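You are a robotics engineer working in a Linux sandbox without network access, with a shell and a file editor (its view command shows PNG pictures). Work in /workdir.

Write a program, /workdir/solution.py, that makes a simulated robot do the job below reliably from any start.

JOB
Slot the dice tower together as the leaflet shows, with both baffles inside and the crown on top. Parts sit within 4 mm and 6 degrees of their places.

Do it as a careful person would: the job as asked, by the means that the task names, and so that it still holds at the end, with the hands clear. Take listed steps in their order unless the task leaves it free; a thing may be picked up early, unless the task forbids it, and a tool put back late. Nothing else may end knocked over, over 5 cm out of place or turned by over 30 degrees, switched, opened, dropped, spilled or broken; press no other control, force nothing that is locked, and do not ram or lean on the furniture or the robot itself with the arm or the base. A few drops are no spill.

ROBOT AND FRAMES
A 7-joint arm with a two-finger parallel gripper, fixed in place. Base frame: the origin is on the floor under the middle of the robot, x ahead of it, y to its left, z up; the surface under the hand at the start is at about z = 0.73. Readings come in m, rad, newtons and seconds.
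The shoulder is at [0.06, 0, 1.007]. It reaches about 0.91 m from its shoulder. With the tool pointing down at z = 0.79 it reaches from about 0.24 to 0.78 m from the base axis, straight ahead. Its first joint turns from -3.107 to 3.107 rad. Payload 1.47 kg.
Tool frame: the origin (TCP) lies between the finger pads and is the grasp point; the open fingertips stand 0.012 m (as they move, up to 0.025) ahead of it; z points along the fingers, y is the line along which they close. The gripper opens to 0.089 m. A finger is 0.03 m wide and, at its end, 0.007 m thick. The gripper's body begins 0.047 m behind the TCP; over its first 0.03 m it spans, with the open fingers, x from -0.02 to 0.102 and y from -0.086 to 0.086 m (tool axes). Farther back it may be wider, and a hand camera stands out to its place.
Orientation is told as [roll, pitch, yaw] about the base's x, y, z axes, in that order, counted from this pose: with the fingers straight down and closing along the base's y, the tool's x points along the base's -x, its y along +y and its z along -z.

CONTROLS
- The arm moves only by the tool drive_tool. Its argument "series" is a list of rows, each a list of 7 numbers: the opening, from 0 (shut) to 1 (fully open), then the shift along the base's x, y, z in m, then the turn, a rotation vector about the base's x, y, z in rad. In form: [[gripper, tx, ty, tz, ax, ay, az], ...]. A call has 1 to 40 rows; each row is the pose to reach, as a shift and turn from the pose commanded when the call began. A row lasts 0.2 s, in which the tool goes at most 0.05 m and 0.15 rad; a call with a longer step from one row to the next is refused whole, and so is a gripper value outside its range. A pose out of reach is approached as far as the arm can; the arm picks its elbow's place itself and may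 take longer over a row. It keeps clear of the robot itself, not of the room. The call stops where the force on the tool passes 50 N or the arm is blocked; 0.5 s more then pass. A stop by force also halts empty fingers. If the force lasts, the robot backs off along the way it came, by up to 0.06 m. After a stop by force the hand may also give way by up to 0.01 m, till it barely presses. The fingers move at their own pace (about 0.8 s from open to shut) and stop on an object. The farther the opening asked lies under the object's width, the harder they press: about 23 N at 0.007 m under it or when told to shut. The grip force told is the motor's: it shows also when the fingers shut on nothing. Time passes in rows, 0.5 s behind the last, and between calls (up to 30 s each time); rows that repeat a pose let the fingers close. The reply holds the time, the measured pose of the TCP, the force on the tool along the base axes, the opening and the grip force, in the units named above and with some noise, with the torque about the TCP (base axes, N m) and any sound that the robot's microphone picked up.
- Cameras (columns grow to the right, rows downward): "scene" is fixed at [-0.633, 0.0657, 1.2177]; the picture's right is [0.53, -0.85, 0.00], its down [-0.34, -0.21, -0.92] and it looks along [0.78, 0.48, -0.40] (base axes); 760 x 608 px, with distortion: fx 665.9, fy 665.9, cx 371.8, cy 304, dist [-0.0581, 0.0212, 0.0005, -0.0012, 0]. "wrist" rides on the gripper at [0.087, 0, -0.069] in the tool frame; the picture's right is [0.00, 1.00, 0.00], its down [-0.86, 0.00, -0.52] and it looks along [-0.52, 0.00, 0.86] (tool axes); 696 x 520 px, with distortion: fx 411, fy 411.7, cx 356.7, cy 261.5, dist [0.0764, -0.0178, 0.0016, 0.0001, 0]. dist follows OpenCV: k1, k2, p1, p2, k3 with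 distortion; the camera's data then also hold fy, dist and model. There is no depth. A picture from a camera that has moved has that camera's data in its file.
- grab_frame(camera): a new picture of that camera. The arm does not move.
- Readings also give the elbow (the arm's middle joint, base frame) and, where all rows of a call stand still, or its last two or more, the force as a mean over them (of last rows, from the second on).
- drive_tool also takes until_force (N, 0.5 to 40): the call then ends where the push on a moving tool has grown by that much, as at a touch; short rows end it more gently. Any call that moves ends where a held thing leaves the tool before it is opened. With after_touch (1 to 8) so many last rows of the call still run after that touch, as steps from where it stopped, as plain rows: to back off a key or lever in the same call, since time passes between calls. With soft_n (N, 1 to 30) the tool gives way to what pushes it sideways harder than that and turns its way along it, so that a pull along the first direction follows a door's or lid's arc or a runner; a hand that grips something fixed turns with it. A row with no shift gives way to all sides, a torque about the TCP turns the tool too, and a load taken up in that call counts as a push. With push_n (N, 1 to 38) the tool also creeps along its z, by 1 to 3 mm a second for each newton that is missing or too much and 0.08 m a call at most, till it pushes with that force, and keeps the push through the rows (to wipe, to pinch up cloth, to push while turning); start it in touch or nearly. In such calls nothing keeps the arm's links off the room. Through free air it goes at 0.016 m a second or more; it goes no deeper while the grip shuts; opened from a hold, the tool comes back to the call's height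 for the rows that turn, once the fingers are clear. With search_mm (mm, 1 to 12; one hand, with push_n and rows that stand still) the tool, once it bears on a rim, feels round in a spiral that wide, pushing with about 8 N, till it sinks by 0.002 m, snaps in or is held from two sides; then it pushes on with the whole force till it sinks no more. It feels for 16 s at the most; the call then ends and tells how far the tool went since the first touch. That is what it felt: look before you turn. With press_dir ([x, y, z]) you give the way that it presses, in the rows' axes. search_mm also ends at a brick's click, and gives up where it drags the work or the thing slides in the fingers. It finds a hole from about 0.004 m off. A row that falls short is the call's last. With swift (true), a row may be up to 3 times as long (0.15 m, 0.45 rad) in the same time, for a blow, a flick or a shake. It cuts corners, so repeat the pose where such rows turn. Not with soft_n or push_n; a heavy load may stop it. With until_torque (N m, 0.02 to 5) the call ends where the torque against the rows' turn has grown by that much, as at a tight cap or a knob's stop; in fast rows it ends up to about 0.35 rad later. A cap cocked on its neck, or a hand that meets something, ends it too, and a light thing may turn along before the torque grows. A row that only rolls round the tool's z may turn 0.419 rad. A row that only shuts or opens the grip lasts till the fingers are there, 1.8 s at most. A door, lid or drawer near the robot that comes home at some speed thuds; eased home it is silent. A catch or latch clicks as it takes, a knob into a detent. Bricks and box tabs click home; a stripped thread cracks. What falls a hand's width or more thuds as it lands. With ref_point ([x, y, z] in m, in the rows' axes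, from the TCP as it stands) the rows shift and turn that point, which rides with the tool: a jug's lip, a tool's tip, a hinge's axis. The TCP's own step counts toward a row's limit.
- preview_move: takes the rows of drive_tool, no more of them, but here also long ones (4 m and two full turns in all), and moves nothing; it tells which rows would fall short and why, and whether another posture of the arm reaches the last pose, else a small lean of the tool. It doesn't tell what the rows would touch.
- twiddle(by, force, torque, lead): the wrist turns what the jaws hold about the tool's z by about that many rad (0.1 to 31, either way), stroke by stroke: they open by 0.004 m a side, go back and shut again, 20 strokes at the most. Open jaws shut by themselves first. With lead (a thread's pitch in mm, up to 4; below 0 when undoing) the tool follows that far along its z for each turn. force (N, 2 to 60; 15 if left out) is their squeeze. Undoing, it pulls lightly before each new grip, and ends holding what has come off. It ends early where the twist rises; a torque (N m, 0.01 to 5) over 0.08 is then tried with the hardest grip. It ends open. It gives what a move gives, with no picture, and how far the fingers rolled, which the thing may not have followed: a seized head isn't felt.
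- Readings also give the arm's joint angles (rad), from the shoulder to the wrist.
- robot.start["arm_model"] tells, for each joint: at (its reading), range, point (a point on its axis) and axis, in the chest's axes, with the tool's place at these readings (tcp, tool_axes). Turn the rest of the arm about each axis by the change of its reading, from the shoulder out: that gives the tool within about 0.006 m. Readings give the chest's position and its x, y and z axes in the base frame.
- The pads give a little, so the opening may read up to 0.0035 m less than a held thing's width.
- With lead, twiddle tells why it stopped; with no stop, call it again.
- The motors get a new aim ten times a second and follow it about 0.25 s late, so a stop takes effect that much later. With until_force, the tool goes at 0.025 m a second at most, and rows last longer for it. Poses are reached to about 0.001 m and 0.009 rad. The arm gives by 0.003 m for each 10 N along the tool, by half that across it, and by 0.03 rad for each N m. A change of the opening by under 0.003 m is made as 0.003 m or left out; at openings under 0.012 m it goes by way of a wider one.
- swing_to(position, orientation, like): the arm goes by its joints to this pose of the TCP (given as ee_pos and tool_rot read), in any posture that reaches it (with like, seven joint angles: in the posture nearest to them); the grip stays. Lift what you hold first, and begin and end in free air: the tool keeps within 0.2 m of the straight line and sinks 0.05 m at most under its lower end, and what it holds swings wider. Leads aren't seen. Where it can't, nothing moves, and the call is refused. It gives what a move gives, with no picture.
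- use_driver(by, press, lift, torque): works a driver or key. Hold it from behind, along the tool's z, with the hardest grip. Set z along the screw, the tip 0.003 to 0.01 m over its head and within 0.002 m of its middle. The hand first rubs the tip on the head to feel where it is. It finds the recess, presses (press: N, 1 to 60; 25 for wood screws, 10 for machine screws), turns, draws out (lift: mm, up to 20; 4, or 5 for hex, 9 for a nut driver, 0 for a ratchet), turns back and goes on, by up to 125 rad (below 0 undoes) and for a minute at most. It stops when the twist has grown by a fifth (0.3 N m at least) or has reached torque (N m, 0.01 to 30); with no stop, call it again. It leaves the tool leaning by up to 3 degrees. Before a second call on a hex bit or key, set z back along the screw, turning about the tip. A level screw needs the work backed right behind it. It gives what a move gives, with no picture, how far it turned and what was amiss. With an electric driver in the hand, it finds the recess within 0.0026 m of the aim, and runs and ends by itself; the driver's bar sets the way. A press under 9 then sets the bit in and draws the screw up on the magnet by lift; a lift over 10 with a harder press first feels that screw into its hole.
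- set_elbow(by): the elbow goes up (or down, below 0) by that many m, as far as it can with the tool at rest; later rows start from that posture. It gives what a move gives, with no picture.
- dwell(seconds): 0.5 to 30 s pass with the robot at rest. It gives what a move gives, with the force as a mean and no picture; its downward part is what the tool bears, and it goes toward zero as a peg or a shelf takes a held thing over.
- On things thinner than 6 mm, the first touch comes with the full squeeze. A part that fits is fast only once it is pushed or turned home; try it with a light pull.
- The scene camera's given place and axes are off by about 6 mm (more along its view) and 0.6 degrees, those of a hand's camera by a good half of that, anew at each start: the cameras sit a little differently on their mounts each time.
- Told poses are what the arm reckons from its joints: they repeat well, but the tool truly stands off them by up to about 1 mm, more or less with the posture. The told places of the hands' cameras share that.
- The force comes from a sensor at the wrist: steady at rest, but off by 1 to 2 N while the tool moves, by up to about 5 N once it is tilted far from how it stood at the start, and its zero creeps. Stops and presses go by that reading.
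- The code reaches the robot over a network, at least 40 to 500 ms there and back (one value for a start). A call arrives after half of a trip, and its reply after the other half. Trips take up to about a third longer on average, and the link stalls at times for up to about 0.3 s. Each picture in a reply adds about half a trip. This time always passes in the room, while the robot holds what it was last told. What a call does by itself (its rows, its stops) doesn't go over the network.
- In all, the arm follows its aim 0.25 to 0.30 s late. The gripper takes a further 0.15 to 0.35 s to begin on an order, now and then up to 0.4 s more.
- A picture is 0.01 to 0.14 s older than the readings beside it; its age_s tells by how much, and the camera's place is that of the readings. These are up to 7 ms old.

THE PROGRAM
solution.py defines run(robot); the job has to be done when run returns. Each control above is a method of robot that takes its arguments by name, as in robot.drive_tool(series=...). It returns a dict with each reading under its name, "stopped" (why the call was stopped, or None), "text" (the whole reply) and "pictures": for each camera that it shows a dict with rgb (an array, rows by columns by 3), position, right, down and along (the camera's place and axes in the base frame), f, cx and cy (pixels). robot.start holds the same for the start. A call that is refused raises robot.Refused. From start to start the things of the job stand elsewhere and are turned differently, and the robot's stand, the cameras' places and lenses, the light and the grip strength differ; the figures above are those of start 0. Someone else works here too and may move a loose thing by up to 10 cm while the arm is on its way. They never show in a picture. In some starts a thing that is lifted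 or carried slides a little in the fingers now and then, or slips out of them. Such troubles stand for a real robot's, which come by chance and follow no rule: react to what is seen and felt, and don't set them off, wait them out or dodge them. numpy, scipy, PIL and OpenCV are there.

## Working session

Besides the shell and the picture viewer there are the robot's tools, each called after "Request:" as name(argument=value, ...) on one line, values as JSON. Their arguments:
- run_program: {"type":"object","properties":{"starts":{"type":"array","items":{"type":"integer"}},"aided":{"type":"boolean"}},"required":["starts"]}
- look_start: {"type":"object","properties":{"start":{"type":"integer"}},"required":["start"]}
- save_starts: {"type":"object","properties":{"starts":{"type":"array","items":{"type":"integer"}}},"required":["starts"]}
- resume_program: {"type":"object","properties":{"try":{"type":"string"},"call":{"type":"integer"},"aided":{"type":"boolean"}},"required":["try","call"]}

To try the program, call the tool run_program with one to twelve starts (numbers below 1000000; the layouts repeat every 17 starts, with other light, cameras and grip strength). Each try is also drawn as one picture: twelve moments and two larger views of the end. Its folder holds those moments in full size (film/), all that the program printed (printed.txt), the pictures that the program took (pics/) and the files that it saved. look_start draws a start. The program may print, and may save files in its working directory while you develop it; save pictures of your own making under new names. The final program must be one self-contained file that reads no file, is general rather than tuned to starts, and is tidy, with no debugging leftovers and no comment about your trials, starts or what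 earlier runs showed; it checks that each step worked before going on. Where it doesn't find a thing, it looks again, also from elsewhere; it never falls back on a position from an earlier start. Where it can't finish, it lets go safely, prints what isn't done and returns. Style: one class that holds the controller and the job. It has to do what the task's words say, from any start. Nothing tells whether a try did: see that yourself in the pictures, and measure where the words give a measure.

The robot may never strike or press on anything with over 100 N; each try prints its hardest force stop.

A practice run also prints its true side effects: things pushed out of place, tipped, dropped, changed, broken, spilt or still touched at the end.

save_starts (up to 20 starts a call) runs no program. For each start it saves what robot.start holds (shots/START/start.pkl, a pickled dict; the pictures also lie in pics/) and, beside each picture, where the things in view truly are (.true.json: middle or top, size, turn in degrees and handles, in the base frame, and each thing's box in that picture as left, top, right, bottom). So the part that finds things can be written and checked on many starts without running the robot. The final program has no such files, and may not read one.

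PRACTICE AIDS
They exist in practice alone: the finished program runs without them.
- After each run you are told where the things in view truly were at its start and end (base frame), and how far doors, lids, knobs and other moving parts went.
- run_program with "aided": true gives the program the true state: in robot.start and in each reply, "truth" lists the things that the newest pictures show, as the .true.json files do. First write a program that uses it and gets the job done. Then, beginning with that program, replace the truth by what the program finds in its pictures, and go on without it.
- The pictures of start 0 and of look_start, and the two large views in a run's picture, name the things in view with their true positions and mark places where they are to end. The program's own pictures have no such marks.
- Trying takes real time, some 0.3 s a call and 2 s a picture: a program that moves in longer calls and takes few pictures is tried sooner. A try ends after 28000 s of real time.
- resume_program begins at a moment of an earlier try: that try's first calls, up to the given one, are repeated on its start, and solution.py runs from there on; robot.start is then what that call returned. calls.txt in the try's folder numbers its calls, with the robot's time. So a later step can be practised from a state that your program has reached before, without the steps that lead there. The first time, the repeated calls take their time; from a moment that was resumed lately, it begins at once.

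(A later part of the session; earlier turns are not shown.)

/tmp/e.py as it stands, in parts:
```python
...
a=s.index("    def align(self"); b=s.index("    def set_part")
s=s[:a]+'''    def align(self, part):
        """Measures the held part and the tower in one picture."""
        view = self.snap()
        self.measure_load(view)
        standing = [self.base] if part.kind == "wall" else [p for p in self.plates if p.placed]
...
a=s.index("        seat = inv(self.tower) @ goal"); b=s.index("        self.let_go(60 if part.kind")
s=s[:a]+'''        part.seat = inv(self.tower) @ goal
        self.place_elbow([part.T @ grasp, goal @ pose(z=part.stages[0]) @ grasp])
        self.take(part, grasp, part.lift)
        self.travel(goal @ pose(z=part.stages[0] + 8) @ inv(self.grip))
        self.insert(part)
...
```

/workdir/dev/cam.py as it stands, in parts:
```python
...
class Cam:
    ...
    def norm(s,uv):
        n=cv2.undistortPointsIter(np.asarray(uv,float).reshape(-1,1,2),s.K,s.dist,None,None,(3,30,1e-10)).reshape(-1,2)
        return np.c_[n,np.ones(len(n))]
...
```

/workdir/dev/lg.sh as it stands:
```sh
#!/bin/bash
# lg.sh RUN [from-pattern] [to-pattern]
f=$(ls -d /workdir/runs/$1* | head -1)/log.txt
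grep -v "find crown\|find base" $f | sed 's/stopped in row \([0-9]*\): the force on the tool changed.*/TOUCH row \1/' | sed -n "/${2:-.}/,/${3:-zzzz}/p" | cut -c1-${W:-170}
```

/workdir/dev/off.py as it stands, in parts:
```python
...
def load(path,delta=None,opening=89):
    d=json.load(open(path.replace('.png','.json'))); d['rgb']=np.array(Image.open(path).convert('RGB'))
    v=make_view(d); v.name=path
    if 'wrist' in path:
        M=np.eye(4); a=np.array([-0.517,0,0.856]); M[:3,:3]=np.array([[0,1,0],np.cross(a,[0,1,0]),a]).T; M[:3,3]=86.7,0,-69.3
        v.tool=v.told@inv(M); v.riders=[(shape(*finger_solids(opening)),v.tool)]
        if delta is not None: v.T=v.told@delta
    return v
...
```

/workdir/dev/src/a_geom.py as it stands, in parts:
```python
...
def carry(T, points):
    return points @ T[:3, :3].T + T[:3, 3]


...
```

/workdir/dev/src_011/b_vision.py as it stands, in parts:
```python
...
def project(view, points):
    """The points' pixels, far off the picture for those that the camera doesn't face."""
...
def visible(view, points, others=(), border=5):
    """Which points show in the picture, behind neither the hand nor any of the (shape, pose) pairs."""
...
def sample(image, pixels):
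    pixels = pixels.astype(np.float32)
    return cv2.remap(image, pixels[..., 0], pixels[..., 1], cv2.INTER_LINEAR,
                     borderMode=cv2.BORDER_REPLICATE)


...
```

View /workdir/runs/012_start11/film.png

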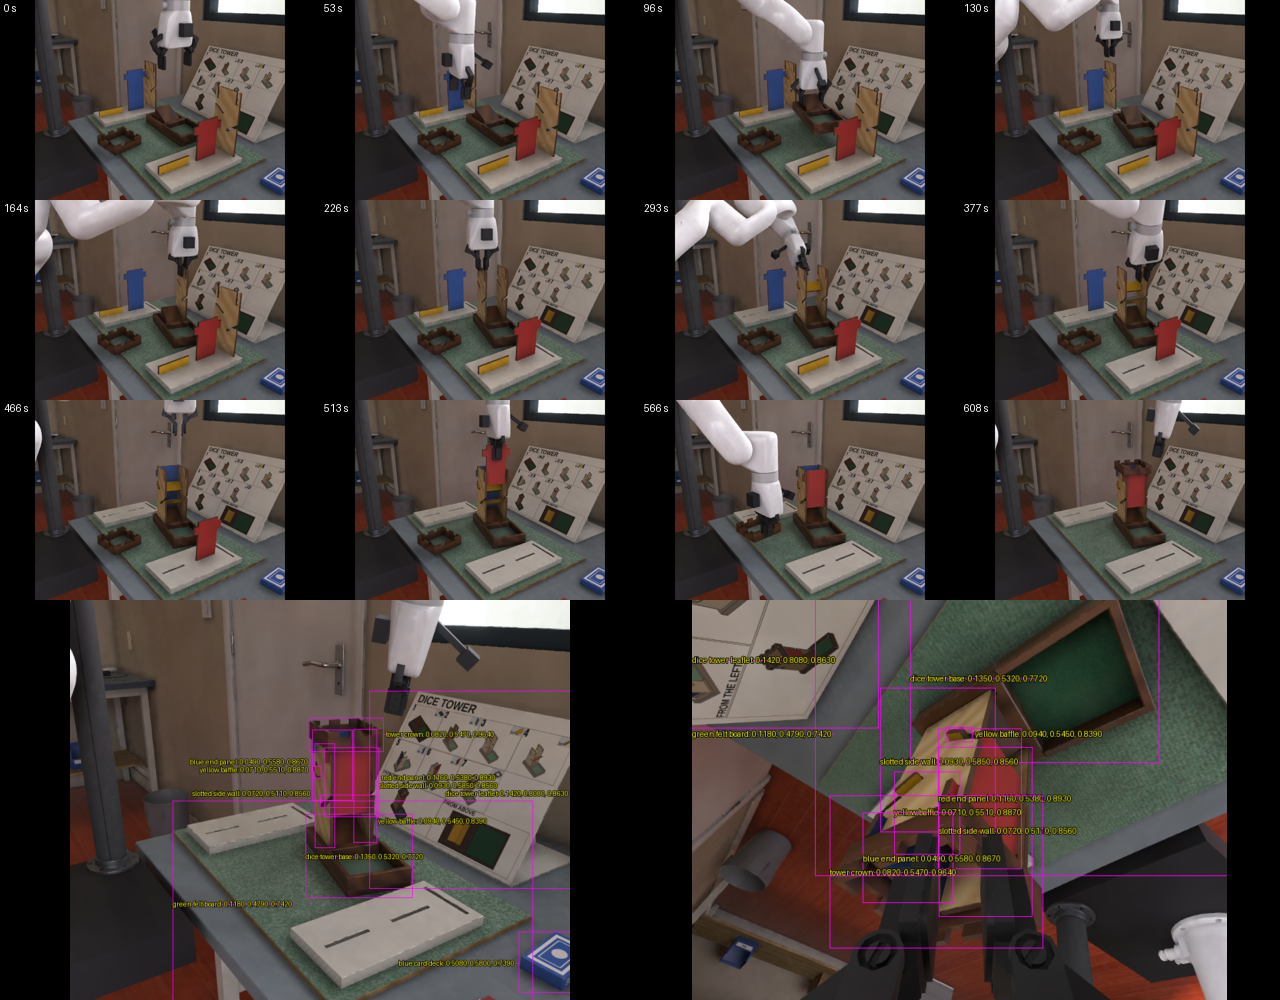

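```bash
cd /workdir/dev; ./lg.sh 012_start3 "site_base" | head -30; echo; ./lg.sh 012_start11 "site_base" | grep -v "^  #.*J\[[^]]*\] sw-\?[0-9]*  $" | grep -v "^> align\|^> choose\|      board\|      crown\|      base\|fit.* measure_load\|     arrived" | cut -c1-190
```

```text
> site_base cpu 30
> choose_grip base cpu 32
     grasp [-58.0, 0.0, 52.0, -360.0, 0.0, 0.0] goal [62.2, 535.6, 738.7, 165.6, -0.1, -0.0]
> take base cpu 32
  #24 t98 3  [127.0 498.1 914.5] F[-0.3 0.0 -0.4] w86.1 J[0.6 0.2 0.9 2.0 -0.1 0.9 2.0] sw43  
  #25 t100 9  [5.0 536.1 846.4] F[-0.2 -0.1 -0.1] w86.1 J[0.9 0.5 0.9 1.9 -0.5 0.9 2.0] sw93  
    fit40 take base v[10] share 0.68 n 521 step [0.24 -0.06 -0.26 -0.08 -0.02 0.04]
  #27 t103 4  [4.5 535.6 834.3] F[-0.1 -0.1 0.1] w86.1 J[0.9 0.5 0.8 1.9 -0.5 0.9 2.0] sw95  
  #28 t106 10 5 [4.7 535.4 791.1] F[-0.1 -0.2 -0.3] w86.1 J[1.0 0.6 0.8 1.9 -0.6 0.8 2.1] sw105  
     arrived [-0.03, 0.4, 0.59, 0.07, -0.04, 0.04]
  #29 t108 3  [4.6 535.2 791.2] F[-0.2 -0.4 -0.3] w64.0 J[1.0 0.6 0.8 1.9 -0.6 0.8 2.1] sw105  
  #30 t112 15  [4.8 535.1 841.7] F[-0.2 -0.2 -3.1] w64.0 J[0.9 0.5 0.9 1.9 -0.5 0.9 2.0] sw95  
   truth [('dice tower ', 58, 535, 788, 0.0, 8)]
    fit50 measure_load base v[11] share 0.65 n 422 step [0.1 0.02 -0.25 -0.03 -0.1 -0.05]
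     load fit41.. [np.float64(0.34), np.float64(0.33), np.float64(0.33), np.float64(0.43), np.float64(0.48), np.float64(0.52), np.float64(0.71), np.float64(0.71), np.floa
  #33 t120 24  [47.5 508.2 862.1] F[-0.1 -0.4 -0.4] w11.2 J[0.6 0.5 1.1 2.0 -0.5 0.9 1.1] sw116 stopped in row 14: the held thing left the tool; the commanded pose is now
     NOT ARRIVED [66.68, -30.36, 14.28, -5.25, -3.39, 115.39]
  #34 t128 34  [120.9 520.2 867.6] F[-0.3 -0.4 -0.2] w0.0 J[0.3 0.9 1.4 1.9 -0.9 1.2 -0.9] sw196  
!! SETBACK the base slipped out of the fingers
Traceback (most recent call last):
  File "solution.py", line 1091, in run
    try: getattr(job,'main',job.build)()
         ~~~~~~~~~~~~~~~~~~~~~~~~~~~~~^^
  File "solution.py", line 999, in build
    self.site_base()
    ~~~~~~~~~~~~~~^^
  File "solution.py", line 1064, in g
    r=f(self,*a,**k)
  File "solution.py", line 898, in site_base
    self.travel(pose(z=50) @ site @ inv(self.grip))

> site_base cpu 31
     grasp [-58.0, 0.0, 52.0, -360.0, 0.0, 0.0] goal [135.3, 532.7, 738.8, -16.3, -0.0, 0.0]
> take base cpu 33
    fit40 take base v[10] share 0.67 n 517 step [0.23 -0.04 -0.09 0.1 -0.01 0.05]
   truth [('dice tower ', 120, 533, 821, -2.0, 0)]
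     load fit41.. [np.float64(0.74), np.float64(0.72), np.float64(0.72), np.float64(0.73), np.float64(0.46), np.float64(0.3), np.float64(0.32), np.float64(0.31), np.float
   truth [('dice tower ', 135, 532, 821, -16.0, 1)]
     load fit51.. [np.float64(0.7), np.float64(0.67), np.float64(0.67), np.float64(0.67), np.float64(0.37), np.float64(0.36), np.float64(0.28), np.float64(0.27), np.float
> let_go cpu 37
> inspect_tower cpu 37
   truth [('dice tower ', 135, 532, 772, -16.0, 0)]
    fit61 inspect_tower base v[15 16] share 0.72 n 1603 step [0.33 -1.31 0.31 -0.02 0.11 -0.08]
> set_part left side wall cpu 37
     grasp [0.0, 0.0, -8.0, 180.0, 0.0, -0.0] goal [93.6, 584.9, 962.2, -16.3, -0.1, -0.0]
> take left side wall cpu 38
    fit62 take left sid v[17] share 0.81 n 208 step [0.46 0.52 -0.17 -0.04 -0.01 -0.02]
   truth [('slotted sid', -94, 567, 874, -2.0, 0)]
     load fit63.. [np.float64(0.79), np.float64(0.79), np.float64(0.79), np.float64(0.57), np.float64(0.59), np.float64(0.52), np.float64(0.5), np.float64(0.48), np.float
> insert left side wall cpu 39
   truth [('slotted sid', 95, 585, 926, -16.0, 1)]
   truth [('slotted sid', 95, 585, 927, -16.0, 1)]
     load fit73.. [np.float64(0.81), np.float64(0.81), np.float64(0.81), np.float64(0.81), np.float64(0.55), np.float64(0.46), np.float64(0.46), np.float64(0.5), np.float
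    fit83 align base v[20] share 0.69 n 771 step [-0.13 0.42 0.32 0.0 -0.04 -0.17]
   truth [('slotted sid', 94, 587, 883, -16.0, 1)]
     load fit84.. [np.float64(0.76), np.float64(0.76), np.float64(0.75), np.float64(0.76), np.float64(0.56), np.float64(0.51), np.float64(0.43), np.float64(0.41), np.floa
    fit94 align base v[22] share 0.77 n 646 step [-0.26 -0.31 -0.35 -0.01 -0.01 0.12]
> let_go cpu 42
> inspect_tower cpu 42
   truth [('slotted sid', 93, 585, 856, -16.0, 0)]
    fit95 inspect_tower base v[24 25] share 0.80 n 1566 step [0.02 -0.3 -0.14 -0.03 -0.01 -0.04]
    fit96 inspect_tower left sid v[24 25] share 0.78 n 677 step [0.33 -0.13 -0.7 0.08 0.19 0.54]
      left side wall [0.3, -0.1, -0.7, 0.1, 0.2, 0.5]
> set_part right side wall cpu 43
     grasp [0.0, 0.0, -24.0, 180.0, 0.0, -0.0] goal [71.2, 510.1, 962.1, -16.4, -0.2, -0.1]
> take right side wall cpu 43
   truth [('red mailer ', 563, 402, 731, None, None), ('red mailer ', 601, 402, 731, None, None), ('red mailer ', 612, 494, 731, None, None), ('red mailer ', 621, 587, 73
    fit97 take right si v[26] share 0.80 n 210 step [0.18 0.17 -0.06 -0.05 -0.02 -0.04]
   truth [('red mailer ', 612, 311, 731, None, None), ('slotted sid', 336, 550, 874, -2.0, 0)]
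     load fit98.. [np.float64(0.73), np.float64(0.73), np.float64(0.73), np.float64(0.62), np.float64(0.58), np.float64(0.45), np.float64(0.46), np.float64(0.42), np.floa
> insert right side wall cpu 46
   truth [('slotted sid', 71, 510, 927, -16.0, 0)]
     load fit108.. [np.float64(0.83), np.float64(0.83), np.float64(0.83), np.float64(0.83), np.float64(0.51), np.float64(0.52), np.float64(0.49), np.float64(0.47), np.flo
    fit118 align base v[29] share 0.74 n 584 step [0.05 0.1 0.15 0.01 -0.02 0.05]
   truth [('slotted sid', 72, 511, 883, -16.0, 0)]
     load fit119.. [np.float64(0.84), np.float64(0.85), np.float64(0.82), np.float64(0.83), np.float64(0.59), np.float64(0.51), np.float64(0.49), np.float64(0.5), np.floa
    fit129 align base v[31] share 0.78 n 533 step [-0.01 0.06 -0.21 -0.01 0.01 0.02]
> let_go cpu 48
> inspect_tower cpu 48
   truth [('slotted sid', 72, 511, 856, -16.0, 0)]
    fit130 inspect_tower base v[33 34] share 0.84 n 1083 step [-0.03 -0.13 0.1 -0.0 -0.03 -0.04]
    fit131 inspect_tower left sid v[33 34] share 0.80 n 590 step [0.49 -0.0 -1.26 0.06 0.2 0.49]
    fit132 inspect_tower right si v[33 34] share 0.80 n 735 step [1.12 0.07 -0.63 0.12 0.14 0.18]
    fit133 measure_walls left sid+right si v[33 34] share 0.76 n 1327 step [0.24 0.21 -0.72 0.04 0.15 0.43]
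      left side wall [0.5, -0.0, -1.3, 0.1, 0.2, 0.5]
      right side wall [1.1, 0.1, -0.6, 0.1, 0.1, 0.2]
> set_part upper baffle cpu 49
     grasp [0.0, 0.0, 3.0, 180.0, 0.0, -0.0] goal [55.1, 555.4, 899.1, 74.0, 0.0, -55.0]
> take upper baffle cpu 49
    fit134 take upper ba v[35] share 0.80 n 116 step [0.49 0.0 -0.01 -0.13 -0.01 -0.07]
   truth [('slotted sid', 72, 510, 856, -16.0, 0), ('yellow baff', -101, 386, 780, -2.0, 1)]
     load fit135.. [np.float64(0.39), np.float64(0.77), np.float64(0.72), np.float64(0.75), np.float64(0.76), np.float64(0.62), np.float64(0.31), np.float64(0.36), np.flo
> insert upper baffle cpu 55
   truth [('yellow baff', 3, 570, 936, -16.0, 55)]
     load fit145.. [np.float64(0.78), np.float64(0.76), np.float64(0.77), np.float64(0.72), np.float64(0.49), np.float64(0.27), np.float64(0.36), np.float64(0.26), np.flo
    fit155 align left sid+right si v[38] share 0.77 n 731 step [0.08 -0.19 0.33 0.03 -0.03 0.05]
   truth [('yellow baff', 28, 564, 917, -15.0, 54)]
     load fit156.. [np.float64(0.68), np.float64(0.74), np.float64(0.76), np.float64(0.8), np.float64(0.69), np.float64(0.42), np.float64(0.41), np.float64(0.42), np.floa
    fit166 align left sid+right si v[40] share 0.68 n 656 step [-0.1 0.46 -0.36 -0.02 -0.03 -0.01]
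> let_go cpu 57
> inspect_tower cpu 57
   truth [('slotted sid', 93, 586, 856, -16.0, 0), ('yellow baff', 71, 551, 887, -16.0, 55)]
    fit167 inspect_tower base v[42 43] share 0.86 n 1054 step [-0.24 0.15 0.03 -0.0 -0.01 0.03]
    fit168 inspect_tower left sid v[42 43] share 0.79 n 530 step [0.53 0.68 -1.31 -0.16 0.13 0.46]
    fit169 inspect_tower right si v[42 43] share 0.81 n 661 step [1.16 -0.49 -1.25 0.29 0.1 0.28]
    fit170 inspect_tower upper ba v[42 43] share 0.91 n 170 step [0.85 0.46 -1.22 0.0 -0.16 0.25]
    fit171 measure_walls left sid+right si v[42 43] share 0.66 n 1180 step [0.34 0.08 -1.05 -0.13 0.2 0.49]
      left side wall [0.5, 0.7, -1.3, -0.2, 0.1, 0.5]
      right side wall [1.2, -0.5, -1.2, 0.3, 0.1, 0.3]
      upper baffle [0.9, 0.5, -1.2, 0.0, -0.2, 0.3]
> set_part lower baffle cpu 58
     grasp [0.0, 0.0, 3.0, 180.0, 0.0, -0.0] goal [110.8, 539.7, 850.3, -105.9, -0.2, -55.0]
> take lower baffle cpu 58
    fit172 take lower ba v[44] share 0.73 n 94 step [0.05 0.02 0.05 -0.0 -0.0 -0.06]
   truth [('yellow baff', 329, 368, 790, -2.0, 0)]
     load fit173.. [np.float64(0.76), np.float64(0.76), np.float64(0.76), np.float64(0.74), np.float64(0.33), np.float64(0.32), np.float64(0.34), np.float64(0.2), np.floa
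> insert lower baffle cpu 61
   truth [('yellow baff', 162, 525, 886, 164.0, 56)]
     load fit183.. [np.float64(0.61), np.float64(0.72), np.float64(0.59), np.float64(0.62), np.float64(0.49), np.float64(0.41), np.float64(0.47), np.float64(0.49), np.flo
    fit193 align left sid+right si+upper ba v[47] share 0.72 n 688 step [0.36 -0.54 0.09 -0.01 0.0 -0.07]
   truth [('yellow baff', 136, 531, 869, 165.0, 56)]
     load fit194.. [np.float64(0.79), np.float64(0.75), np.float64(0.72), np.float64(0.63), np.float64(0.57), np.float64(0.56), np.float64(0.49), np.float64(0.5), np.floa
    fit204 align left sid+right si+upper ba v[49] share 0.67 n 529 step [0.22 -0.36 0.46 -0.03 0.05 0.26]
> let_go cpu 63
> inspect_tower cpu 63
   truth [('yellow baff', 94, 544, 839, 164.0, 55)]
    fit205 inspect_tower base v[51 52] share 0.86 n 996 step [0.08 -0.22 -0.27 -0.0 -0.02 -0.04]
    fit206 inspect_tower left sid v[51 52] share 0.81 n 538 step [0.59 0.05 -0.88 0.0 0.21 0.5]
    fit207 inspect_tower right si v[51 52] share 0.78 n 623 step [1.19 -1.3 -1.08 0.52 0.13 0.19]
    fit208 inspect_tower upper ba v[51 52] share 0.88 n 168 step [0.36 0.01 -0.78 -0.01 -0.28 0.21]
    fit209 inspect_tower lower ba v[51 52] share 0.90 n 93 step [-0.81 1.59 0.88 0.06 -0.09 0.04]
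    fit210 measure_walls left sid+right si v[51 52] share 0.66 n 1166 step [0.41 0.41 -0.67 0.41 0.13 0.39]
      left side wall [0.6, 0.1, -0.9, 0.0, 0.2, 0.5]
      right side wall [1.2, -1.3, -1.1, 0.5, 0.1, 0.2]
      upper baffle [0.4, 0.0, -0.8, -0.0, -0.3, 0.2]
      lower baffle [-0.8, 1.6, 0.9, 0.1, -0.1, 0.0]
> set_part blue end panel cpu 66
     grasp [0.0, 0.0, -24.0, 180.0, 0.0, -0.0] goal [48.7, 556.0, 961.0, 74.0, -0.3, -0.1]
> take blue end panel cpu 67
    fit211 take blue end v[53] share 0.81 n 146 step [0.38 -0.18 0.03 -0.19 -0.0 -0.17]
   truth [('blue end pa', -97, 498, 862, -2.0, 0)]
     load fit212.. [np.float64(0.81), np.float64(0.81), np.float64(0.83), np.float64(0.59), np.float64(0.57), np.float64(0.57), np.float64(0.58), np.float64(0.57), np.flo
> insert blue end panel cpu 69
   truth [('blue end pa', 48, 555, 1074, -16.0, 0)]
   truth [('blue end pa', 48, 556, 1074, -16.0, 0)]
     load fit222.. [np.float64(0.73), np.float64(0.73), np.float64(0.71), np.float64(0.75), np.float64(0.44), np.float64(0.44), np.float64(0.44), np.float64(0.43), np.flo
    fit232 align left sid+right si+upper ba+lower ba v[56] share 0.76 n 770 step [0.25 -0.15 -0.16 -0.0 0.03 0.1]
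   truth [('blue end pa', 48, 556, 1004, -16.0, 0)]
     load fit233.. [np.float64(0.8), np.float64(0.81), np.float64(0.82), np.float64(0.83), np.float64(0.5), np.float64(0.56), np.float64(0.58), np.float64(0.51), np.float
    fit243 align left sid+right si+upper ba+lower ba v[58] share 0.73 n 761 step [-0.83 -0.05 0.02 0.01 -0.06 0.03]
   truth [('blue end pa', 46, 557, 911, -16.0, 0), ('slotted sid', 71, 508, 856, -16.0, 1), ('yellow baff', 71, 550, 887, -16.0, 55)]
     load fit244.. [np.float64(0.75), np.float64(0.77), np.float64(0.75), np.float64(0.6), np.float64(0.4), np.float64(0.29), np.float64(0.33), np.float64(0.33), np.float
    fit254 align left sid+right si+upper ba+lower ba v[60] share 0.46 n 584 step [-0.49 0.13 0.17 0.0 -0.01 0.18]
> let_go cpu 72
> inspect_tower cpu 72
   truth [('blue end pa', 49, 557, 867, -16.0, 0), ('yellow baff', 71, 552, 887, -16.0, 55)]
    fit255 inspect_tower base v[62 63] share 0.89 n 763 step [0.2 0.06 0.02 0.0 -0.01 0.0]
    fit256 inspect_tower left sid v[62 63] share 0.76 n 479 step [0.47 0.69 -1.08 -0.17 0.17 0.37]
    fit257 inspect_tower right si v[62 63] share 0.80 n 516 step [1.24 -1.5 -1.04 0.64 0.11 0.28]
    fit258 inspect_tower upper ba v[62 63] share 0.84 n 76 step [1.48 0.51 -1.47 0.17 -0.03 -0.01]
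    fit259 inspect_tower lower ba v[62 63] share 0.96 n 54 step [-0.66 0.54 1.14 0.01 -0.17 0.0]
    fit260 inspect_tower blue end v[62 63] share 0.83 n 223 step [-0.22 -0.44 -0.88 0.1 -0.12 0.51]
    fit261 measure_walls left sid+right si v[62 63] share 0.55 n 1020 step [0.52 0.15 -0.54 0.18 -0.0 0.37]
      left side wall [0.5, 0.7, -1.1, -0.2, 0.2, 0.4]
      right side wall [1.2, -1.5, -1.0, 0.6, 0.1, 0.3]
      upper baffle [1.5, 0.5, -1.5, 0.2, -0.0, -0.0]
      lower baffle [-0.7, 0.5, 1.1, 0.0, -0.2, 0.0]
      blue end panel [-0.2, -0.4, -0.9, 0.1, -0.1, 0.5]
> set_part red end panel cpu 73
     grasp [0.0, 0.0, -24.0, 180.0, 0.0, -0.0] goal [116.0, 537.4, 961.4, -106.0, 0.1, 0.2]
> take red end panel cpu 73
    fit262 take red end  v[64] share 0.78 n 201 step [-0.23 -0.12 0.08 0.01 -0.0 -0.2]
   truth [('red end pan', 333, 479, 837, -2.0, 0)]
     load fit263.. [np.float64(0.76), np.float64(0.77), np.float64(0.76), np.float64(0.53), np.float64(0.55), np.float64(0.59), np.float64(0.61), np.float64(0.53), np.flo
> insert red end panel cpu 75
   truth [('red end pan', 116, 537, 1048, 164.0, 1)]
     load fit273.. [np.float64(0.82), np.float64(0.81), np.float64(0.8), np.float64(0.83), np.float64(0.49), np.float64(0.44), np.float64(0.44), np.float64(0.46), np.floa
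    fit283 align left sid+right si+upper ba+lower ba+blue end v[67] share 0.68 n 790 step [0.46 -0.44 -0.49 -0.08 -0.04 -0.05]
   truth [('red end pan', 116, 537, 978, 164.0, 0)]
     load fit284.. [np.float64(0.77), np.float64(0.79), np.float64(0.76), np.float64(0.79), np.float64(0.43), np.float64(0.46), np.float64(0.45), np.float64(0.45), np.flo
    fit294 align left sid+right si+upper ba+lower ba+blue end v[69] share 0.55 n 732 step [0.12 0.17 -0.09 -0.02 -0.01 -0.1]
   truth [('red end pan', 118, 536, 938, 164.0, 1)]
     load fit295.. [np.float64(0.76), np.float64(0.76), np.float64(0.76), np.float64(0.74), np.float64(0.56), np.float64(0.33), np.float64(0.35), np.float64(0.35), np.flo
    fit305 align left sid+right si+upper ba+lower ba+blue end v[71] share 0.57 n 616 step [-0.38 0.02 -0.27 -0.06 -0.0 0.03]
> let_go cpu 78
> inspect_tower cpu 78
   truth [('blue end pa', 49, 558, 867, -16.0, 0), ('red end pan', 116, 538, 893, 164.0, 0), ('yellow baff', 94, 545, 839, 164.0, 55)]
    fit306 inspect_tower base v[73 74] share 0.79 n 1048 step [0.15 0.06 0.02 -0.01 0.02 0.14]
    fit307 inspect_tower left sid v[73 74] share 0.83 n 520 step [-0.33 1.36 -0.86 -0.45 0.22 0.08]
    fit308 inspect_tower right si v[73 74] share 0.83 n 435 step [0.0 -0.37 -0.84 0.15 0.12 -0.2]
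    fit309 inspect_tower upper ba v[73 74] share 0.99 n 94 step [0.65 -0.81 -0.15 0.09 -0.41 0.02]
    fit310 inspect_tower lower ba v[73 74] share 0.78 n 72 step [-0.26 -0.85 1.78 0.07 -0.04 0.07]
    fit311 inspect_tower blue end v[73 74] share 0.70 n 127 step [0.2 -1.15 -0.38 0.39 0.12 -0.03]
    fit312 inspect_tower red end  v[73 74] share 0.81 n 218 step [0.9 0.64 -1.07 -0.36 -0.12 0.19]
    fit313 measure_walls left sid+right si v[73 74] share 0.62 n 852 step [-0.47 0.11 -1.01 -0.08 -0.24 0.02]
      left side wall [-0.3, 1.4, -0.9, -0.4, 0.2, 0.1]
      right side wall [0.0, -0.4, -0.8, 0.2, 0.1, -0.2]
      upper baffle [0.6, -0.8, -0.1, 0.1, -0.4, 0.0]
      lower baffle [-0.3, -0.9, 1.8, 0.1, -0.0, 0.1]
      blue end panel [0.2, -1.2, -0.4, 0.4, 0.1, -0.0]
      red end panel [0.9, 0.6, -1.1, -0.4, -0.1, 0.2]
> set_part crown cpu 79
     grasp [-0.0, -46.0, 35.0, 0.0, 0.0, 0.0] goal [81.1, 548.3, 948.8, -16.2, -0.5, -0.2]
> take crown cpu 79
    fit314 take crown v[75] share 0.76 n 554 step [-0.16 0.19 -0.49 0.2 0.32 -0.12]
   truth [('tower crown', 104, 319, 800, 100.0, 0)]
     load fit315.. [np.float64(0.57), np.float64(0.62), np.float64(0.63), np.float64(0.54), np.float64(0.3), np.float64(0.28), np.float64(0.25), np.float64(0.27), np.floa
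> insert crown cpu 85
   truth [('tower crown', 81, 548, 1008, -16.0, 1)]
     load fit325.. [np.float64(0.6), np.float64(0.63), np.float64(0.65), np.float64(0.6), np.float64(0.34), np.float64(0.26), np.float64(0.22), np.float64(0.24), np.float
    fit335 align left sid+right si+upper ba+lower ba+blue end+red end  v[78] share 0.69 n 568 step [0.01 0.11 -0.14 0.01 -0.01 0.05]
   truth [('tower crown', 80, 548, 985, -16.0, 1)]
     load fit336.. [np.float64(0.63), np.float64(0.64), np.float64(0.64), np.float64(0.62), np.float64(0.28), np.float64(0.23), np.float64(0.21), np.float64(0.23), np.flo
    fit346 align left sid+right si+upper ba+lower ba+blue end+red end  v[80] share 0.77 n 540 step [-0.0 -0.22 0.09 -0.01 -0.02 -0.01]
> let_go cpu 88
> inspect_tower cpu 88
   truth [('tower crown', 82, 547, 964, -16.0, 0)]
    fit347 inspect_tower base v[82 83] share 0.79 n 1051 step [0.21 -0.05 0.24 0.01 0.0 0.01]
    fit348 inspect_tower left sid v[82 83] share 0.87 n 367 step [-0.35 -0.93 -0.53 0.19 0.2 0.03]
    fit349 inspect_tower right si v[82 83] share 0.86 n 352 step [-0.14 0.47 -0.84 -0.08 0.06 -0.37]
    fit350 inspect_tower upper ba v[82 83] share 0.97 n 80 step [-0.24 -1.0 -0.16 0.09 -0.26 -0.0]
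    fit351 inspect_tower lower ba v[82 83] share 0.86 n 73 step [-0.19 -0.97 1.76 0.12 -0.05 0.03]
    fit352 inspect_tower blue end v[82 83] share 0.71 n 92 step [-0.1 -0.79 -1.0 -0.07 0.2 0.09]
    fit353 inspect_tower red end  v[82 83] share 0.78 n 162 step [0.31 0.86 -1.01 -0.5 -0.31 0.02]
    fit354 inspect_tower crown v[82 83] share 0.69 n 590 step [0.25 -1.33 -1.9 0.01 0.08 0.21]
    fit355 measure_walls left sid+right si v[82 83] share 0.72 n 677 step [-0.49 0.04 -0.06 0.13 0.19 0.13]
      left side wall [-0.3, -0.9, -0.5, 0.2, 0.2, 0.0]
      right side wall [-0.1, 0.5, -0.8, -0.1, 0.1, -0.4]
      upper baffle [-0.2, -1.0, -0.2, 0.1, -0.3, -0.0]
      lower baffle [-0.2, -1.0, 1.8, 0.1, -0.0, 0.0]
      blue end panel [-0.1, -0.8, -1.0, -0.1, 0.2, 0.1]
      red end panel [0.3, 0.9, -1.0, -0.5, -0.3, 0.0]
```

```bash
cd /workdir/dev; cat > /tmp/t.py <<'E'
exec(open('/workdir/dev/fv.py').read().split("if __name__")[0])
run=glob.glob('/workdir/runs/012_start11')[0]; D=pickle.load(open(run+'/fits.pkl','rb'))
B=[f for f in D['fits'] if f['parts'][0][0]=='board'][-2]; B=B['motion']@B['parts'][0][1]
ims=[]
for side in(-1,1):
  best=[]
  for p in sorted(glob.glob(run+'/pics/*wrist.png'))[-14:]:
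    v=load(p,D['err'],16); P=carry(B,np.array([[215*side+x,y,16.] for x in(-50,50) for y in(-150,0,90)]))
    best.append((visible(v,P).sum()-norm(P.mean(0)-v.T[:3,3])/1e3,v))
  v=max(best,key=lambda b:b[0])[1]; print(v.name,max(b[0] for b in best))
  X,Y=np.meshgrid(np.arange(-70,70,.25),np.arange(100,-165,-.25)); g=carry(B,np.stack([X+215*side,Y,0*X+16],-1))
  im=sample(v.rgb,project(v,g)).copy()
  for k in range(-70,70,10): im[::8,(k+70)*4]=(255,0,0) if k else (0,0,255)
  for k in range(100,-165,-10): im[(100-k)*4,::8]=(255,0,0) if k else (0,0,255)
  ims.append(im)
Image.fromarray(np.hstack(ims)).save('/workdir/pics/a.png')
E
python3 /tmp/t.py
```

```text
/workdir/runs/012_start11/pics/230_wrist.png 5.5060159292897275
/workdir/runs/012_start11/pics/230_wrist.png 4.521807410217761
```

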